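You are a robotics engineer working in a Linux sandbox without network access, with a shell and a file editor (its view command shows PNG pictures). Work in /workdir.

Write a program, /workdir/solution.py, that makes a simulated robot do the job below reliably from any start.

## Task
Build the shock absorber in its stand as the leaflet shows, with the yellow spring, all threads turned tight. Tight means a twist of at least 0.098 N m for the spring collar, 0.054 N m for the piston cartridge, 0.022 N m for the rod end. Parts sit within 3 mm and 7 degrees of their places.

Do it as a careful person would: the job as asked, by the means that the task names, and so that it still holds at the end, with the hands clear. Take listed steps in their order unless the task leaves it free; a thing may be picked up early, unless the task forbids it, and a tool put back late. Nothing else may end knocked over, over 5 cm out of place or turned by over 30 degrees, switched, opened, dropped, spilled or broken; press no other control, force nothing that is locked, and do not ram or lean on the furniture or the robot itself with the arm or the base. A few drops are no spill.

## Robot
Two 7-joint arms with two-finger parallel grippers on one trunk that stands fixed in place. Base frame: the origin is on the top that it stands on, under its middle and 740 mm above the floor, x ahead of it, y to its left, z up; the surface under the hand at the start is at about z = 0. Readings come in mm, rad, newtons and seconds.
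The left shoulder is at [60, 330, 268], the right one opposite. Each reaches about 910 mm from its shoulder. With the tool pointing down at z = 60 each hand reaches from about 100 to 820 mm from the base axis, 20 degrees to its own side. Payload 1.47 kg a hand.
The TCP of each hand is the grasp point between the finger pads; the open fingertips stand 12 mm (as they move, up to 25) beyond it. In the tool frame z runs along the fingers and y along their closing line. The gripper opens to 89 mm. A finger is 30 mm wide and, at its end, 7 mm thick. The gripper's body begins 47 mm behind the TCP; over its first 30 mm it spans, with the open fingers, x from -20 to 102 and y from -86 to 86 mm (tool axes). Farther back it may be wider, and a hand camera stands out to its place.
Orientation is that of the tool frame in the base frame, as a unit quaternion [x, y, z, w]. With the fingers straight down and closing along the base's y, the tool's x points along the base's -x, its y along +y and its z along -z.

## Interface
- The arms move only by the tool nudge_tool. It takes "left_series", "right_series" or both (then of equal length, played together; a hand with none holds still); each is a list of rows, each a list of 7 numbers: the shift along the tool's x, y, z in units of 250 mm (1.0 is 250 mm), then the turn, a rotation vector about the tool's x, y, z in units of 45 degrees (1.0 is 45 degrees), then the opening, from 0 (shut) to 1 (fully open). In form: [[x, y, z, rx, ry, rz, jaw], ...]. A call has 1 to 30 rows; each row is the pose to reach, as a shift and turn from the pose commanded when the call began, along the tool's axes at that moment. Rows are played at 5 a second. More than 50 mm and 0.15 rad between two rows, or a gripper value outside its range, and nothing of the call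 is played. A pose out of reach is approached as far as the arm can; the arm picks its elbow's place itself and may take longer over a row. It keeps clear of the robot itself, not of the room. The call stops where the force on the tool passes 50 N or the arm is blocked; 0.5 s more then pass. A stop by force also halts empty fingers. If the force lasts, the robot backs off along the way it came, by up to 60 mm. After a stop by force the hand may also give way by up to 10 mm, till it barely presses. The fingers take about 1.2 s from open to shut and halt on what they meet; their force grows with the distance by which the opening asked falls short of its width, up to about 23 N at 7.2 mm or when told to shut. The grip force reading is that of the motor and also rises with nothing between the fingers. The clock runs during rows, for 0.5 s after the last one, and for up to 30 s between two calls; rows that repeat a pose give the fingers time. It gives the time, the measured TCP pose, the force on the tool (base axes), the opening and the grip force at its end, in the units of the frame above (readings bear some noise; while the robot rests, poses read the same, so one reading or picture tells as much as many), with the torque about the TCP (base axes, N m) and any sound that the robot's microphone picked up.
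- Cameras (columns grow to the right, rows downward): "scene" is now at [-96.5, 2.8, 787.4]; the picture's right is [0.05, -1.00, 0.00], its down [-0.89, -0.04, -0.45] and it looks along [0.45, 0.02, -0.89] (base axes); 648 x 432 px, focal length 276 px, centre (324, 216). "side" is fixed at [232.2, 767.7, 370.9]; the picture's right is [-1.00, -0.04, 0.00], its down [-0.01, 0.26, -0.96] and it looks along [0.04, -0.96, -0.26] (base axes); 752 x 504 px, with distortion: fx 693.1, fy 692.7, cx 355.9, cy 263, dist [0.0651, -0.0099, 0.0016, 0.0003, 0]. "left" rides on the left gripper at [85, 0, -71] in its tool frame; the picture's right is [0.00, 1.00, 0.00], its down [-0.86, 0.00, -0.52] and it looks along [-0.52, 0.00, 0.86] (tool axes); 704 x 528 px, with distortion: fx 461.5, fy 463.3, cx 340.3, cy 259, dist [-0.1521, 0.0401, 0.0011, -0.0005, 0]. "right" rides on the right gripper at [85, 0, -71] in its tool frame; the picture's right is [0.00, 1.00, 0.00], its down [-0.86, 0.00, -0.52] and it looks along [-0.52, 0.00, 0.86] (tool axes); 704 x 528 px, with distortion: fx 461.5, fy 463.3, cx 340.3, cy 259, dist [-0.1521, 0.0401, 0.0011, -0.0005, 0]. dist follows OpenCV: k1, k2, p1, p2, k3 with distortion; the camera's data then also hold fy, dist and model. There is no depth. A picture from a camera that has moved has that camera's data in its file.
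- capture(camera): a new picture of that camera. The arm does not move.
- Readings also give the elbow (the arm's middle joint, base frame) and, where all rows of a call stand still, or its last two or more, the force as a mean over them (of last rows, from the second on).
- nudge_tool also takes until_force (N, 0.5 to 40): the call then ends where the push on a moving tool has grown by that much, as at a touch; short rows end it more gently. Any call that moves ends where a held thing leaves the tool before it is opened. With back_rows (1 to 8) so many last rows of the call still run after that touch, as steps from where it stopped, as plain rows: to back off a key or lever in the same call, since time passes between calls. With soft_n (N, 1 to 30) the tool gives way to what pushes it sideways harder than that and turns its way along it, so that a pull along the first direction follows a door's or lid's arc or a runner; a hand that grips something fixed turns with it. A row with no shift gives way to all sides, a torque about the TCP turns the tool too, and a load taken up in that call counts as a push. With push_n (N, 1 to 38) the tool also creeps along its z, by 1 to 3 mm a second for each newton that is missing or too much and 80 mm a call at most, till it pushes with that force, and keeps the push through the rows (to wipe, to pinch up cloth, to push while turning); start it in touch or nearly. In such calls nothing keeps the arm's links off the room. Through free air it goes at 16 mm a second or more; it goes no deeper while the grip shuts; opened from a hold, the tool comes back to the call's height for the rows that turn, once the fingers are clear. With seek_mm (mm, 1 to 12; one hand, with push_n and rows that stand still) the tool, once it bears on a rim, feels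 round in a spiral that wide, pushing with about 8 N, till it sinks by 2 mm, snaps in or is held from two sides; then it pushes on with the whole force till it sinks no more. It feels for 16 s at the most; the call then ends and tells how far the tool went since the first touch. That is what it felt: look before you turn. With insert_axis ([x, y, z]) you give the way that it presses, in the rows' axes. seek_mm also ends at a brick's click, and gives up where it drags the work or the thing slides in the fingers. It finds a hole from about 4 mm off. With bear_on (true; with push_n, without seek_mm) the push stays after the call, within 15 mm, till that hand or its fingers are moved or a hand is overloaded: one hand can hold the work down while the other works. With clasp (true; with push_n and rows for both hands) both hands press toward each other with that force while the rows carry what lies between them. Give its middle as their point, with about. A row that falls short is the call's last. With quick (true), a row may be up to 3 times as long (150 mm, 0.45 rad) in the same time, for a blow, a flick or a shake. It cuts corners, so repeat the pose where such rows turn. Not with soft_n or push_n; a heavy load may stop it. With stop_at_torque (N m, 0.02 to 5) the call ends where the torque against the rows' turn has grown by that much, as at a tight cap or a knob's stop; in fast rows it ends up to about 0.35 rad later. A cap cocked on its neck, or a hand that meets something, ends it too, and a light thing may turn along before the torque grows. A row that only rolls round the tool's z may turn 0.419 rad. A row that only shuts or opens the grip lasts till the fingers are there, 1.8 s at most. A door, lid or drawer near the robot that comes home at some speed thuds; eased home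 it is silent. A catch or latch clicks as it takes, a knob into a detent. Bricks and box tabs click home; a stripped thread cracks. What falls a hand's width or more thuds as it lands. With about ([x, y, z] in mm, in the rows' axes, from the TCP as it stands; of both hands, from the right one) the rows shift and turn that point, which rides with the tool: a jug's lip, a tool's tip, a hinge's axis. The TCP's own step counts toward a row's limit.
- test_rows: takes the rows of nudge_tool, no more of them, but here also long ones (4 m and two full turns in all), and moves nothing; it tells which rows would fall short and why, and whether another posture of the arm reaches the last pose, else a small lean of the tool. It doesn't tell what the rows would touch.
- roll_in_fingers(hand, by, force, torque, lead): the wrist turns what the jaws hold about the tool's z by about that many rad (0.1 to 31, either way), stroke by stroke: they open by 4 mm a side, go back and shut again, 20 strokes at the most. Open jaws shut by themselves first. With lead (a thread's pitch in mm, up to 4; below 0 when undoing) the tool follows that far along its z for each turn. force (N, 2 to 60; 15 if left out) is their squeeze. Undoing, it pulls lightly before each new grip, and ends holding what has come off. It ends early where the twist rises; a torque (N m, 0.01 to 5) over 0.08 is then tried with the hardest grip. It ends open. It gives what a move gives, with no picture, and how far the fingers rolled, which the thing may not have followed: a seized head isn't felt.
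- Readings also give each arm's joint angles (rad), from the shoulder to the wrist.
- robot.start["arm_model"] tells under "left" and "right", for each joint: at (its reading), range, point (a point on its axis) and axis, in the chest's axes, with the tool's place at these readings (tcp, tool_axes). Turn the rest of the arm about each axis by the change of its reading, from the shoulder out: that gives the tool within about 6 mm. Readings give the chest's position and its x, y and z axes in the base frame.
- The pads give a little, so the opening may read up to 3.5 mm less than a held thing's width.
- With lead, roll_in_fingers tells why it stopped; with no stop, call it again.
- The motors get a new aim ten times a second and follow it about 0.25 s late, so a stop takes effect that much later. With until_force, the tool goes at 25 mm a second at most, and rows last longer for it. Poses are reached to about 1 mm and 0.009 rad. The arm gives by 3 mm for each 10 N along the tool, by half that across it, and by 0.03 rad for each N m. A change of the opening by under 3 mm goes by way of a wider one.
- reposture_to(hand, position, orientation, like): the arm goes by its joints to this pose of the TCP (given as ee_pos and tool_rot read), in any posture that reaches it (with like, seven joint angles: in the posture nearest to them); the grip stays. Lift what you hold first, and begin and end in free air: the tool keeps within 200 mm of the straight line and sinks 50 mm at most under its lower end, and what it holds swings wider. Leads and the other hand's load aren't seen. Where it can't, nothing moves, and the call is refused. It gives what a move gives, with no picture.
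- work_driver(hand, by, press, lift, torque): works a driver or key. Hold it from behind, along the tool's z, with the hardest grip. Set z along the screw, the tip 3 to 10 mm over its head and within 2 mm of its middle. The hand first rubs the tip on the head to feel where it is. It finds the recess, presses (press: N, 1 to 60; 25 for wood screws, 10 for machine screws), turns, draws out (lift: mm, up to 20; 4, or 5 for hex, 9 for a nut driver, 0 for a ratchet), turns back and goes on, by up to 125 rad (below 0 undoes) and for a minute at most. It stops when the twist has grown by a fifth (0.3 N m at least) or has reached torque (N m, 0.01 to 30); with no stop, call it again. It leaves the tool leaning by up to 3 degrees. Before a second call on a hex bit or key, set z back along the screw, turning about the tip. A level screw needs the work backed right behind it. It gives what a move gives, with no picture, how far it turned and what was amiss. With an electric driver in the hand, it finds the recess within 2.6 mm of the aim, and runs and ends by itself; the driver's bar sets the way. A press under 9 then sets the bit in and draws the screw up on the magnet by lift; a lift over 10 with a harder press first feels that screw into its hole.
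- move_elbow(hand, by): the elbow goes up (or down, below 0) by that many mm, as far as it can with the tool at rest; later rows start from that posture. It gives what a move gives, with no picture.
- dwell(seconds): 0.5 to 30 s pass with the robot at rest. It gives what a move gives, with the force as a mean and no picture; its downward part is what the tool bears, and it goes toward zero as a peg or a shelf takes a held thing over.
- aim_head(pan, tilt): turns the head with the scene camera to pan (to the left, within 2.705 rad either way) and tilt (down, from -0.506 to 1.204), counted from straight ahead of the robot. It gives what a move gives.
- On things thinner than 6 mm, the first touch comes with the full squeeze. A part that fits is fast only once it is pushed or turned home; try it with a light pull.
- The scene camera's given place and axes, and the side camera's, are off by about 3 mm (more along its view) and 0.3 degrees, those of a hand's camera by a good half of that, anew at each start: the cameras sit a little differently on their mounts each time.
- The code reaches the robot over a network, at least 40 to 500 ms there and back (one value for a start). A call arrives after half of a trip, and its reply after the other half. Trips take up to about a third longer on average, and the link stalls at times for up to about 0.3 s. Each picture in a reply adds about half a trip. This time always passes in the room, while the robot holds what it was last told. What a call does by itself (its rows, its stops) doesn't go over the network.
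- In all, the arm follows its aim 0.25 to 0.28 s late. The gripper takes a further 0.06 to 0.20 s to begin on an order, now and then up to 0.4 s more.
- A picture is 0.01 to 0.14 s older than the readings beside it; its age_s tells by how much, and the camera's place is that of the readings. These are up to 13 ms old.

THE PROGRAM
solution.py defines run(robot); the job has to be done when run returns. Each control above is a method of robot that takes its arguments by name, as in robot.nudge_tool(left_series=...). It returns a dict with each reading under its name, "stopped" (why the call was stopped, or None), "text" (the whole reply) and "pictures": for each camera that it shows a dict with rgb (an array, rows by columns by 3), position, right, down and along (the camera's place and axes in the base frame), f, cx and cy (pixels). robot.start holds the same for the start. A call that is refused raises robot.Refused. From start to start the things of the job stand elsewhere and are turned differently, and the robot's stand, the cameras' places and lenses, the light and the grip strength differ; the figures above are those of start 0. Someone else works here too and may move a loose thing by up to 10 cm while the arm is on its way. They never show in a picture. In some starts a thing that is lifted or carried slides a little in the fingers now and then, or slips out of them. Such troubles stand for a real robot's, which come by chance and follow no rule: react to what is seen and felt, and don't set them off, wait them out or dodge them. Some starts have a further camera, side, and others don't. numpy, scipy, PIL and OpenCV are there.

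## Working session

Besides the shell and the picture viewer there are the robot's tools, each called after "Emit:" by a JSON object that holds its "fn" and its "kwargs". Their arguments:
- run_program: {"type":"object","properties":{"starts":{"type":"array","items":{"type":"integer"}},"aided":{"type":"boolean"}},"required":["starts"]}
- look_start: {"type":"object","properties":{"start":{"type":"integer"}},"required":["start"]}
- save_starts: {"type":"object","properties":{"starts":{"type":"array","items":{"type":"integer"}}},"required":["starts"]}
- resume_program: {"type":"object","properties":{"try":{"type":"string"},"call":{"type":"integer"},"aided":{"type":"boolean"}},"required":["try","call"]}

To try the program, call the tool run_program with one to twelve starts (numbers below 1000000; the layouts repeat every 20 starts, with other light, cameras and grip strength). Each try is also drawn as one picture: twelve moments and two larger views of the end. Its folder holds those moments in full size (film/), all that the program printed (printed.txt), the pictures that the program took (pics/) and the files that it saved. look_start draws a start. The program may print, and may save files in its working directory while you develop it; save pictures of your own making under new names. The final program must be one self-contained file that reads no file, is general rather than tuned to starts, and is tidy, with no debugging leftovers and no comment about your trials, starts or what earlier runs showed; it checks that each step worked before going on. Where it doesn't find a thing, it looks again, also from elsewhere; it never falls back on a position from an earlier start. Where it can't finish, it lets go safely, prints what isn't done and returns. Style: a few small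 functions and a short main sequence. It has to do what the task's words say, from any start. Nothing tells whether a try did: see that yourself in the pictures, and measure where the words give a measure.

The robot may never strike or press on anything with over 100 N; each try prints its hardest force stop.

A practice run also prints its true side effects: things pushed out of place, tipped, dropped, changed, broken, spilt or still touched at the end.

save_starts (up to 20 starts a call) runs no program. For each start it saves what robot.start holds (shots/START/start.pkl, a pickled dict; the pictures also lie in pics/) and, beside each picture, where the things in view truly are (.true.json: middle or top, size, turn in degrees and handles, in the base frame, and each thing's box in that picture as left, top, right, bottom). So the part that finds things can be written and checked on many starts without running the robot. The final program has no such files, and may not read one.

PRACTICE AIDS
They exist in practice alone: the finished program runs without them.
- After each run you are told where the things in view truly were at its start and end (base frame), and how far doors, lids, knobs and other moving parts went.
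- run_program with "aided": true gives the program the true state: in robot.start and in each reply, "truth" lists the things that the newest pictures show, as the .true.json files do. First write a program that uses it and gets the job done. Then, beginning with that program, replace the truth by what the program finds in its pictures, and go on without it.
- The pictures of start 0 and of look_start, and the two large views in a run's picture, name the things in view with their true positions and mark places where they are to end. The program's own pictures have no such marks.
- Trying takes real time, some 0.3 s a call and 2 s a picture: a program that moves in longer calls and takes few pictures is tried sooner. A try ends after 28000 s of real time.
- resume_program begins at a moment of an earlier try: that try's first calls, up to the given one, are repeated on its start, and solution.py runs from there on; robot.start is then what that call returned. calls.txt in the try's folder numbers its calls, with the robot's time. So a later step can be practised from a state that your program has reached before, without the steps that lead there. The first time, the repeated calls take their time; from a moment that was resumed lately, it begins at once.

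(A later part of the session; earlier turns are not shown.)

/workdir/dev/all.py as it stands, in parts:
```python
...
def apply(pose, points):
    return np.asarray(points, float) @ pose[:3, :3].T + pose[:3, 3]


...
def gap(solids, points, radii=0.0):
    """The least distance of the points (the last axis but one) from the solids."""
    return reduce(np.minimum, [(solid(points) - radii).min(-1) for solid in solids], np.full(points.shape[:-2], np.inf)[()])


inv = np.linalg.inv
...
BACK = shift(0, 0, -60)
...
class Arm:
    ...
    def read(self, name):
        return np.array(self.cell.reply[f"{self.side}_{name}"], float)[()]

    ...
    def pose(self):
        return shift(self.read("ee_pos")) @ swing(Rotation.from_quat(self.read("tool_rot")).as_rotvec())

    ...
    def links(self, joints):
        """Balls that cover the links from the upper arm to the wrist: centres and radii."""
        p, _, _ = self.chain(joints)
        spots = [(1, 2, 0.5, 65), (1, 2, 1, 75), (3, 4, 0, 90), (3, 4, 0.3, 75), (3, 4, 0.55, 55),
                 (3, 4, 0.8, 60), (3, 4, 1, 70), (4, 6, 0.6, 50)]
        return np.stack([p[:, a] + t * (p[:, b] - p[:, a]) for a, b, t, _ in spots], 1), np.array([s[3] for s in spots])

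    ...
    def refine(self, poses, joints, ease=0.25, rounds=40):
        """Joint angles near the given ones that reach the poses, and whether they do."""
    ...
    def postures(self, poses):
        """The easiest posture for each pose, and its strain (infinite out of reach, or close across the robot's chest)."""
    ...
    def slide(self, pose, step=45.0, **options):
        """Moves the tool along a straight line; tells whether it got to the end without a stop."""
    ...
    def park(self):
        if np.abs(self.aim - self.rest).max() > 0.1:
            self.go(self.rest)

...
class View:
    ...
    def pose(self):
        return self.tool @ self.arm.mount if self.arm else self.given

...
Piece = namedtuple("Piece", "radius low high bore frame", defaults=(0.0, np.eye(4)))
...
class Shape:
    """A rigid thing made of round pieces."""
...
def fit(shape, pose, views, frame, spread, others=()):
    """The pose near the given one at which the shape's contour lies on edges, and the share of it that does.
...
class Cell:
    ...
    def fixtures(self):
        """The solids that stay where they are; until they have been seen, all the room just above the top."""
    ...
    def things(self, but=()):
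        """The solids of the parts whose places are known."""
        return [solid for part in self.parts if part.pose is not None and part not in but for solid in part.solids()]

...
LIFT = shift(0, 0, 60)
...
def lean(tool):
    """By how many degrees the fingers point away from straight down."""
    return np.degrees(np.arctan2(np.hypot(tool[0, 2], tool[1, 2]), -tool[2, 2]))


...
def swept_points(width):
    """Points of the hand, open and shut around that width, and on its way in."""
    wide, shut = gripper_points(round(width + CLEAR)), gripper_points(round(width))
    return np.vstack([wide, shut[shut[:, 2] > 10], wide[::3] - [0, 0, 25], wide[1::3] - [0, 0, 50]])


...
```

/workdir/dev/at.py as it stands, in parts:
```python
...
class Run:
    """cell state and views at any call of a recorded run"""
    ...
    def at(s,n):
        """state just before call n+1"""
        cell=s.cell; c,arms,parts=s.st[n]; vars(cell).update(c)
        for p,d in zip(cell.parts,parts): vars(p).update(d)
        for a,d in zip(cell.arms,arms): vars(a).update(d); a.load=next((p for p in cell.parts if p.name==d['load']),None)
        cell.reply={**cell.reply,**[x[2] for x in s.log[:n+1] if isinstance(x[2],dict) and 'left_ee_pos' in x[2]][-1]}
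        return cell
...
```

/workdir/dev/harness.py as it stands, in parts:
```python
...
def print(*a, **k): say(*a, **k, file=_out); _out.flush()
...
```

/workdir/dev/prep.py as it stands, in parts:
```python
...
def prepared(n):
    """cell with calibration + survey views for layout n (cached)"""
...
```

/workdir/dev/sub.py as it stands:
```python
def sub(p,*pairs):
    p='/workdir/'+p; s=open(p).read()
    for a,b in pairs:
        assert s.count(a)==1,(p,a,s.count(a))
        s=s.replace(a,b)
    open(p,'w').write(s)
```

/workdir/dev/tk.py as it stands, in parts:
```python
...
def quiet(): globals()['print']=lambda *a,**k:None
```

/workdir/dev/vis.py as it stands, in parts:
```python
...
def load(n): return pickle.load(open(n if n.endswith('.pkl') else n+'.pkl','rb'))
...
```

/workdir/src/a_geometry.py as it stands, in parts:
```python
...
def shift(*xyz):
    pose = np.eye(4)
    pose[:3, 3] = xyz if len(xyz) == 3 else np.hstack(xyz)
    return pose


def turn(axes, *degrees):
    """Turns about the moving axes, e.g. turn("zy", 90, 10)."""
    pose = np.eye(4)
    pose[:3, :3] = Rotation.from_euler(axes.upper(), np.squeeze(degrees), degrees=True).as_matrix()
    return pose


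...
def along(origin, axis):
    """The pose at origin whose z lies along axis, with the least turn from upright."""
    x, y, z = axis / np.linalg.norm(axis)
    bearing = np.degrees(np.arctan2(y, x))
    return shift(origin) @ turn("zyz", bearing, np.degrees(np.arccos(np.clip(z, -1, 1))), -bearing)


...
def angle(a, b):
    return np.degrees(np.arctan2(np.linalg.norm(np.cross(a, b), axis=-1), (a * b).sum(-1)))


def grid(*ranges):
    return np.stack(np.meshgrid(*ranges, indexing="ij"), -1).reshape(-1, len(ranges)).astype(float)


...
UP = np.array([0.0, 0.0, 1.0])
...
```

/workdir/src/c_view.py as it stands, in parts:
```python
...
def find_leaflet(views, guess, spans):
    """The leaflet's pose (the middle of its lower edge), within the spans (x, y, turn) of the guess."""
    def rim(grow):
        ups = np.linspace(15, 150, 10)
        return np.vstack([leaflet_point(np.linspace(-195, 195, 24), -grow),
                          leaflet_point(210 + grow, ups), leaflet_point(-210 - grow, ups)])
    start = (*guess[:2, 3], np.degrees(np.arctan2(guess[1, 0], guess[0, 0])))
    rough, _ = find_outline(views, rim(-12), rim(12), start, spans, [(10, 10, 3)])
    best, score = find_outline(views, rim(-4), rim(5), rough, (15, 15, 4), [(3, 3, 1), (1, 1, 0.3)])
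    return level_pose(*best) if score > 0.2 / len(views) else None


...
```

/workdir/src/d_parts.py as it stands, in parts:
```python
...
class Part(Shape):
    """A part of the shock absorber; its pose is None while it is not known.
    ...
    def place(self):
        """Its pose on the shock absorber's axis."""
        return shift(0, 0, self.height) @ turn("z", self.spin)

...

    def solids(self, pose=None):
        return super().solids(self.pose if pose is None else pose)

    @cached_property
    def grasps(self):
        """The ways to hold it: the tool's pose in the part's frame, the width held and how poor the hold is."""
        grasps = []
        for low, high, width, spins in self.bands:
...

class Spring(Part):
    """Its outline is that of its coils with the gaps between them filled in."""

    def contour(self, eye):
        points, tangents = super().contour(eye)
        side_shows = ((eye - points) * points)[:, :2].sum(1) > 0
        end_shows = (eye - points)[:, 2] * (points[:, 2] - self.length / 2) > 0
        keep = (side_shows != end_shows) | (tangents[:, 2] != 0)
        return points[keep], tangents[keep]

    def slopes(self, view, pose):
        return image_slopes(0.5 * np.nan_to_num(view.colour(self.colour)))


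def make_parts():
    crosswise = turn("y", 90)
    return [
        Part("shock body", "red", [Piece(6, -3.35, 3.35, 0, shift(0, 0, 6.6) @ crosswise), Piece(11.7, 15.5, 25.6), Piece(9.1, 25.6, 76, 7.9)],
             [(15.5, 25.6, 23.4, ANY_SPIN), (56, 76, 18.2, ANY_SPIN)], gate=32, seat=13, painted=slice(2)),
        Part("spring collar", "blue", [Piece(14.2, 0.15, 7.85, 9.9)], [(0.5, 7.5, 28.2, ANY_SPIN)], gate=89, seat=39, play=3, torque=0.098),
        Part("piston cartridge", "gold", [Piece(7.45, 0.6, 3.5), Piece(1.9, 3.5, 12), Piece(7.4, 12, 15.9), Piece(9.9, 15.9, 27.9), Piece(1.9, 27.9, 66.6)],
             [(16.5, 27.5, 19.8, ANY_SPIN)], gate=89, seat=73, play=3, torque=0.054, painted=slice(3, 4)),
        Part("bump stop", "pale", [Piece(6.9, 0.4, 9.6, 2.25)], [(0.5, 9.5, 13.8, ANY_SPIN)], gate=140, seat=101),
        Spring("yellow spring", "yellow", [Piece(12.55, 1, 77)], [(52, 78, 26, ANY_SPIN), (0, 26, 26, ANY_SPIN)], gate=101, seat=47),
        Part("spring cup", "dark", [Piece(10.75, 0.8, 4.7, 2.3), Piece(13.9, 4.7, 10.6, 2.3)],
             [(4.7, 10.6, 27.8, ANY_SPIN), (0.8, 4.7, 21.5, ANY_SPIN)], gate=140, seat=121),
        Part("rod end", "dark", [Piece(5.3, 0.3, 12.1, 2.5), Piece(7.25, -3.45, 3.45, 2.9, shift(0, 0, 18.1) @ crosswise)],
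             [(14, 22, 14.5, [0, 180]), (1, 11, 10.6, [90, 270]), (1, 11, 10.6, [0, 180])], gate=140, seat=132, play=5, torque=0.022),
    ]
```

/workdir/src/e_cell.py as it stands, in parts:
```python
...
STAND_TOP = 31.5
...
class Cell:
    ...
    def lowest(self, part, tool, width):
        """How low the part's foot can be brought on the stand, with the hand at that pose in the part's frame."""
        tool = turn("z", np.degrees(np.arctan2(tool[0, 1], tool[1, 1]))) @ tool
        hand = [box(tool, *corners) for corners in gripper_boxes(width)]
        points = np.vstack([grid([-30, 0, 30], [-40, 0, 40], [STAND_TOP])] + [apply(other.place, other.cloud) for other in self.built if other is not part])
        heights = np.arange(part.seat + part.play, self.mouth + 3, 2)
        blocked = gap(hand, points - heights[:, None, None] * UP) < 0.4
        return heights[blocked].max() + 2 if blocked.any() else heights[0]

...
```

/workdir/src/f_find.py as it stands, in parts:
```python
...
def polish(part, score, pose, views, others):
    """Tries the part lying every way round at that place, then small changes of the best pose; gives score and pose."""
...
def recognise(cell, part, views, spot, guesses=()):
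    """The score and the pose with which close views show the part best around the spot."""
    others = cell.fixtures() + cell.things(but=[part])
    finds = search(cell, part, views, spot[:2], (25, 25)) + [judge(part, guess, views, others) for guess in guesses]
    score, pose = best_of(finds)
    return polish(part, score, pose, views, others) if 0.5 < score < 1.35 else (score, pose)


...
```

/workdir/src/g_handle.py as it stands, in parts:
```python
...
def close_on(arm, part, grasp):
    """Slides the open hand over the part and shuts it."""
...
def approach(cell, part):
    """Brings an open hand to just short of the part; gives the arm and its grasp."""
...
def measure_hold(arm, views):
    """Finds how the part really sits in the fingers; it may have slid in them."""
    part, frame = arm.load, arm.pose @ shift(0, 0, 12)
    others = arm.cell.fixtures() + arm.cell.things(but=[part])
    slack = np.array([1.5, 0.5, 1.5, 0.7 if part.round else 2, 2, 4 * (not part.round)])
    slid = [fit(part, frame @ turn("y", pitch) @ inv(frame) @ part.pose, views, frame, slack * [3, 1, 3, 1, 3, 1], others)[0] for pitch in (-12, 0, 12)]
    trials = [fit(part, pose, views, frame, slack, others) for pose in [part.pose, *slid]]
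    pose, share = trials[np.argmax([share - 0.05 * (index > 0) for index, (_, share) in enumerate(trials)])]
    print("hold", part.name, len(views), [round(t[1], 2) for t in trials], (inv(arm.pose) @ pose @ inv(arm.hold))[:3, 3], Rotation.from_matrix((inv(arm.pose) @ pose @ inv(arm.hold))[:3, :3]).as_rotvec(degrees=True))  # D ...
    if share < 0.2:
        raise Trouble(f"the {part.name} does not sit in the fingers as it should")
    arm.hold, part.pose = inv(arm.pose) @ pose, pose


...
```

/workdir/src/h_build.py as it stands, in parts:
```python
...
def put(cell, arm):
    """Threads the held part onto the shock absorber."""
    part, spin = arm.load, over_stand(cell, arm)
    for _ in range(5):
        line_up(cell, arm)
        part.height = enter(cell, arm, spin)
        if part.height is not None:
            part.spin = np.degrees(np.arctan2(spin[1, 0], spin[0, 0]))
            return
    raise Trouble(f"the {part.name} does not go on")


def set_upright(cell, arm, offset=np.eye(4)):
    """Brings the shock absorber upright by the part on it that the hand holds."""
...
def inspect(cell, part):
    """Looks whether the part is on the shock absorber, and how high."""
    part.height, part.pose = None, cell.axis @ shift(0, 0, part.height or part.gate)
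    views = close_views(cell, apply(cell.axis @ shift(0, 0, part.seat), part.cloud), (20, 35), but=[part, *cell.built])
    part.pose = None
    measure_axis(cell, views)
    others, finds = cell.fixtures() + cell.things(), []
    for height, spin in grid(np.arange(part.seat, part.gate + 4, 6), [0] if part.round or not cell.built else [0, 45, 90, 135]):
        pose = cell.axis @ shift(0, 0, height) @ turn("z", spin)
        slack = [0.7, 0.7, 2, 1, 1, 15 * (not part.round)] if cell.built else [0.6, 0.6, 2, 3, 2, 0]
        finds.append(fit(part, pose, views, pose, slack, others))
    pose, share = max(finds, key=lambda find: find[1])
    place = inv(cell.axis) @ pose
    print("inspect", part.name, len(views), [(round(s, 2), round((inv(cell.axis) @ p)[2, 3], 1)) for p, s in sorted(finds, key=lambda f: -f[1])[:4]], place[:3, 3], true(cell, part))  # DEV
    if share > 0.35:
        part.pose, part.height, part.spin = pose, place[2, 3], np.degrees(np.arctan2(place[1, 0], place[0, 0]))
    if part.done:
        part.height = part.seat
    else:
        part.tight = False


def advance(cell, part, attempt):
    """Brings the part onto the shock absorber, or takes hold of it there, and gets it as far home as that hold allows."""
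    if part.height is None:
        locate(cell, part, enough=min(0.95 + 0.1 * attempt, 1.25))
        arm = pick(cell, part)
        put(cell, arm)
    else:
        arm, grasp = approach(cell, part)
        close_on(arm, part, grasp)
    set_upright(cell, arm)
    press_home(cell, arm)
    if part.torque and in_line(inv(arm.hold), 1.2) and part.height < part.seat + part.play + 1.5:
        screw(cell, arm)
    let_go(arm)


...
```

```bash
cd /workdir; python - <<'EOF'
import glob,re
for r in sorted(glob.glob('runs/025_*')+glob.glob('runs/030_*')+glob.glob('runs/02[234]_*')):
    try: L=open(r+'/out.txt').read().splitlines()
    except: continue
    last={}; ev=None; res=[]
    for l in L:
        if l.startswith('Trying again'): ev=l[14:]
        m=re.match(r'close (\w+ \w+) ([\d.-]+) \[(.*?)\] (\d+)',l)
        if m and float(m[2])>1.0:
            p=[float(x) for x in m[3].split(',')]
            if m[1] in last and ((p[0]-last[m[1]][0])**2+(p[1]-last[m[1]][1])**2)**.5>6: res.append((m[1],last[m[1]],p,m[4],round(((p[0]-last[m[1]][0])**2+(p[1]-last[m[1]][1])**2)**.5),ev))
            last[m[1]]=p
    for x in res: print(r[5:],*x)
EOF
cd dev; cat > t_why.py <<'EOF'
from at import *
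import builtins; P=builtins.print
R=Run('030_start47'); n=[k for nm,k in R.steps if nm=='spring cup'][4]
cell=R.at(n-8); cup=cell.parts[5]; P(cup.pose)
solids=cell.fixtures()+cell.things(but=[cup]); from collections import Counter; C=Counter()
for kind,ways in enumerate(cup.grasps):
    for g in ways:
        tool=cup.pose@g.tool
        if lean(tool)>=66: continue
        pts=apply(tool,swept_points(g.width)); gs=[gap([s],pts) for s in solids+cell.shoulders]
        if min(gs)<.5: C['hand',int(np.argmin(gs))]+=1; continue
        for arm in cell.arms:
            before,strain=arm.postures(tool@BACK)
            joints,reached=arm.refine(np.array([tool,LIFT@tool]),np.tile(before,(2,1)),ease=0,rounds=10)
            lg=[gap([s],*arm.links(np.vstack([joints,before]))).min() for s in solids]
            P(arm.side,'lean',round(lean(tool)),'bearing',round(np.degrees(np.arctan2(-tool[1,2],-tool[0,2]))),'x',tool[:3,0],inv(g.tool)[:3,3],g.width,'gap',round(min(gs),1),int(np.argmin(gs)),'strain',strain.round(1),arm.strain(joints)[0].round(1),reached,round(min(lg)),int(np.argmin(lg)))
P(C)
EOF
OMP_NUM_THREADS=1 python t_why.py | tail -60
```

```text
025_start14 spring cup [101.9, -17.1, 0.1] [149.3, 45.2, -0.4] 0 78 the fingers did not close on the spring cup.
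025_start26 spring collar [398.9, 153.2, 16.9] [334.7, 177.7, 16.9] 180 69 the spring collar is no longer where it was.
025_start32 yellow spring [391.5, -119.0, 62.6] [397.7, -117.1, 56.9] 125 6 the hand met something on its way to the yellow spring.
025_start32 yellow spring [397.5, -116.4, 56.2] [333.8, -121.7, 12.4] 55 64 the hand met something on its way to the yellow spring.
025_start35 yellow spring [369.1, -136.8, 87.2] [259.2, -263.8, 87.0] 180 168 the left arm found no way to its place.
025_start37 yellow spring [22.7, -126.7, 78.0] [477.8, -382.6, 13.2] 90 522 the yellow spring slipped out of the fingers.
030_start41 bump stop [398.1, 45.2, 19.1] [314.8, 14.8, 18.9] 180 89 the fingers did not close on the bump stop.
030_start42 bump stop [335.1, -204.7, 19.3] [311.1, -285.6, 19.3] 180 84 the bump stop is no longer where it was.
030_start47 spring cup [143.8, 13.0, 0.1] [73.1, 13.3, 0.4] 0 71 the fingers did not close on the spring cup.
030_start50 rod end [423.6, 99.9, 7.6] [281.0, 119.9, 16.3] 98 144 no way to hand the rod end over.
030_start50 rod end [281.0, 119.9, 16.3] [342.9, 76.3, 16.2] 98 76 the fingers did not close on the rod end.
030_start52 spring cup [123.0, 25.9, 8.7] [169.4, 59.9, 8.9] 0 58 the fingers did not close on the spring cup.
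030_start53 spring collar [386.5, -42.1, 8.5] [422.4, -114.4, 0.3] 0 81 the fingers did not close on the spring collar.
[[-0.99  0.15  0.   72.46]
 [-0.15 -0.99  0.   13.25]
 [ 0.    0.    1.   -0.1 ]
 [ 0.    0.    0.    1.  ]]
left lean 60 bearing 24 x [-0.46 -0.2   0.87] [-17.63  -0.    27.52] 27.8 gap 0.6 7 strain [0.3] [0.6 0.3] [ True  True] 18 26
right lean 60 bearing 24 x [-0.46 -0.2   0.87] [-17.63  -0.    27.52] 27.8 gap 0.6 7 strain [0.2] [0.3 0.2] [ True  True] 2 26
Counter({('hand', 2): 2062, ('hand', 0): 1549, ('hand', 1): 1470, ('hand', 3): 667, ('hand', 5): 544, ('hand', 4): 65, ('hand', 7): 63, ('hand', 26): 57, ('hand', 8): 2})
```

```bash
cd /workdir; python - <<'EOF'
import sys; sys.path.insert(0,'dev')
from sub import sub
sub('src/d_parts.py',
('''    def solids(self, pose=None):
        return super().solids(self.pose if pose is None else pose)
''','''    def solids(self, pose=None):
        return super().solids(self.pose if pose is None else pose)

    def spun(self, pose, views, others, favour=0.0):
        """The fitted pose, with its turn about the axis put right where fitting leaves that in doubt."""
        return pose
'''),
('''class Spring(Part):''','''class Body(Part):
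    """Its eye makes up so little of its outline that it is fitted by itself, turned every way."""

    def spun(self, pose, views, others, favour=0.0):
        eye, others = Shape(self.pieces[:1]), others + Shape(self.pieces[1:]).solids(pose)
        trials = [fit(eye, pose @ turn("z", spin), views, pose, [0.25, 0.25, 0.25, 0, 0, 6], others) for spin in range(-90, 90, 15)]
        spin = max((share + favour * (abs(spin_of(inv(pose) @ found)) < 6), spin_of(inv(pose) @ found)) for found, share in trials)[1]
        return pose @ turn("z", spin)


class Spring(Part):'''),
('Part("shock body", "red", [Piece(6, -3.35, 3.35, 0, shift','Body("shock body", "red", [Piece(6, -3.35, 3.35, 2.5, shift'))
sub('src/a_geometry.py',('''def grid(*ranges):''','''def spin_of(pose):
    """By how many degrees the pose is turned about z."""
    return np.degrees(np.arctan2(pose[1, 0], pose[0, 0]))


def grid(*ranges):'''))
sub('src/c_view.py',('start = (*guess[:2, 3], np.degrees(np.arctan2(guess[1, 0], guess[0, 0])))','start = (*guess[:2, 3], spin_of(guess))'))
sub('src/f_find.py',('''    return polish(part, score, pose, views, others) if 0.5 < score < 1.35 else (score, pose)
''','''    if 0.5 < score < 1.35:
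        score, pose = polish(part, score, pose, views, others)
    return score, part.spun(pose, views, others)
'''))
sub('src/g_handle.py',('''    arm.hold, part.pose = inv(arm.pose) @ pose, pose
''','''    part.pose = part.spun(pose, views, others, favour=0.1)
    arm.hold = inv(arm.pose) @ part.pose
'''))
sub('src/h_build.py',('part.spin = np.degrees(np.arctan2(spin[1, 0], spin[0, 0]))','part.spin = spin_of(spin)'),
('np.degrees(np.arctan2(place[1, 0], place[0, 0]))','spin_of(place)'),
('''        close_on(arm, part, grasp)
    set_upright(cell, arm)
''','''        close_on(arm, part, grasp)
        if isinstance(part, Body):
            arm.slide(LIFT @ arm.aim, step=8)
            part.height = None
            put(cell, arm)
    set_upright(cell, arm)
'''))
sub('src/e_cell.py',('grid([-30, 0, 30], [-40, 0, 40], [STAND_TOP])','grid(range(-32, 33, 16), range(-40, 41, 5), [STAND_TOP])'))
EOF
cd dev; cat > t_mc.py <<'EOF'
# Monte Carlo: the other worker moves a part; is there a grasp and a route?
from prep import *
import builtins; P=builtins.print
quiet()
def to_pose(cell,arm,pose,j=None):
    j=arm.postures(pose)[0][0] if j is None else j; r=cell.reply
    r[arm.side+'_joint angles']=j; r[arm.side+'_ee_pos']=pose[:3,3]; r[arm.side+'_tool_rot']=Rotation.from_matrix(pose[:3,:3]).as_quat(); arm.aim=pose
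def setup(n):
    cell,vs,th=prepared(n); cell.reply=dict(cell.reply)
    for a in cell.arms:
        a.slide=lambda p,a=a,**k:(to_pose(cell,a,p,a.refine(p[None],a.joints[None],ease=0)[0][0]),True)[1]
        a.swing_to=lambda p,j,a=a:(to_pose(cell,a,p,j),True)[1]
    return cell,pickle.load(open(f'/tmp/poses{n}.pkl','rb'))
def reset(cell,poses,i):
    for k,(p,Q) in enumerate(zip(cell.parts,poses)):
        p.height=p.seat if k<i else None; p.spin=0
        p.pose=cell.stand@p.place if k<i else shift(0,0,np.clip(-gap(cell.fixtures(),apply(Q,p.cloud)),0,1))@Q
    for a in cell.arms: to_pose(cell,a,a.rest); a.opening=89.; a.load=None
    cell.tried.clear()
def moved(cell,part,rng):
    pose=part.pose
    if 8<angle(pose[:3,2],UP)%180<60 or 120<angle(pose[:3,2],UP)<172: pose=along(pose[:3,3],UP)
    for _ in range(200):
        a=rng.uniform(0,2*np.pi); d=rng.uniform(50,100); Q=shift(d*np.cos(a),d*np.sin(a),0)@pose
        c=apply(Q,part.cloud); on=(np.abs(apply(inv(cell.board),c)[:,:2])<(100,240)).all(1)
        if on.any() and not on.all(): continue
        Q=shift(0,0,9*on.all()+0.4-c[:,2].min())@Q; c=apply(Q,part.cloud)
        S=cell.fixtures(); S=S[1:6]+S[7:]+cell.shoulders+cell.things(but=[part])
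        if gap(S,c)>2: return Q
def attempt(cell,part):
    msgs=[]
    for k in range(4):
        keep=part.pose.copy()
        try:
            arm,g=approach(cell,part); tool=part.pose@g.tool; arm.slide(tool); arm.load,arm.hold,arm.width,arm.opening=part,inv(g.tool),g.width,0
            arm.slide(LIFT@tool)
            try: arm.park()
            except Trouble: msgs.append('noback'); raise
            return msgs+['ok']
        except Trouble as e:
            msgs.append('nograsp' if 'take' in str(e) else 'noroute'); part.pose=keep
            for a in cell.arms: to_pose(cell,a,a.rest); a.opening=89.; a.load=None
            if msgs[-1]=='nograsp': break
    return msgs
if __name__=='__main__':
    bad=[]; cnt=0
    for n in map(int,sys.argv[2:]):
        cell,poses=setup(n); rng=np.random.default_rng(n)
        for i in range(1,7):
            for rep in range(int(sys.argv[1])):
                reset(cell,poses,i); part=cell.parts[i]; Q=moved(cell,part,rng)
                if Q is None: continue
                part.pose=Q; t=time.time(); m=attempt(cell,part); cnt+=1
                if m!=['ok']: P(n,part.name,Q[:3,3].round(),'rel',apply(inv(cell.board),Q[:3,3])[:2].round(),'tilt',round(angle(Q[:3,2],UP)),m,round(time.time()-t),'s',flush=True); bad.append((n,i,Q,m))
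    P(cnt,'cases',len(bad),'troubled',sum(m[-1]!='ok' for *_,m in bad),'failed'); pickle.dump(bad,open(f'/tmp/mcbad{sys.argv[2]}.pkl','wb'))
EOF
OMP_NUM_THREADS=1 timeout 560 python t_mc.py 4 0 1 2 3 4 5 6 7 8 9 > /tmp/p1.txt 2>&1 & cd /workdir/dev; OMP_NUM_THREADS=1 timeout 560 python t_mc.py 4 10 11 13 14 15 16 17 18 19 > /tmp/p2.txt 2>&1; wait; cat /tmp/p1.txt /tmp/p2.txt
```

```text
2 spring cup [ 160. -311.   -0.] rel [-159. -177.] tilt 0 ['noroute', 'ok'] 16 s
2 spring cup [ 162. -317.   -0.] rel [-157. -184.] tilt 0 ['noroute', 'ok'] 15 s
3 yellow spring [  60. -128.   77.] rel [-159. -144.] tilt 180 ['noroute', 'ok'] 57 s
11 spring collar [  26. -104.    0.] rel [-243.  -20.] tilt 0 ['noroute', 'ok'] 6 s
14 bump stop [469.  12.   0.] rel [150.  45.] tilt 0 ['nograsp'] 38 s
```

```bash
cd /workdir && ls && wc -l src/*.py && cat build.sh && ls dev
```

```text
__pycache__
build.sh
dev
pics
runs
shots
solution.py
src
start0
  114 src/a_geometry.py
  213 src/b_arm.py
  191 src/c_view.py
  103 src/d_fit.py
  103 src/d_parts.py
  248 src/e_cell.py
  189 src/f_find.py
  223 src/g_handle.py
  209 src/h_build.py
   17 src/i_main.py
 1610 total
#!/bin/bash
# build.sh [experiment.py]: without argument the final program
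cd /workdir
if [ -z "$1" ]; then cat src/*.py | grep -v '# DEV$' > solution.py; else cat src/*.py dev/state.py dev/harness.py "$1" > solution.py; fi
python -m py_compile solution.py && wc -l solution.py
all.py
at.py
base.py
dims.py
fake.py
groups.py
harness.py
layouts.py
m.png
m2.png
mkstate.py
mont.py
prep.py
replay.py
show.py
state.py
sub.py
t1.py
t10.py
t11.py
t2.py
t3.py
t4.py
t5.py
t6.py
t7.py
t8.py
t9.py
t_chg.py
t_close.py
t_closeall.py
t_end.py
t_eye.py
t_find.py
t_gaps.py
t_hold.py
t_hold2.py
t_hold3.py
t_mc.py
t_moves.py
t_park.py
t_plan.py
t_plan2.py
t_prof.py
t_ref.py
t_ref2.py
t_rod.py
t_route.py
t_route2.py
t_routes.py
t_stop.py
t_why.py
tk.py
vis.py
x_desc.py
x_dims.py
x_full.py
x_gather.py
x_m1.py
x_m2.py
x_m3.py
x_m4.py
x_m5.py
x_m6.py
x_straight.py
```

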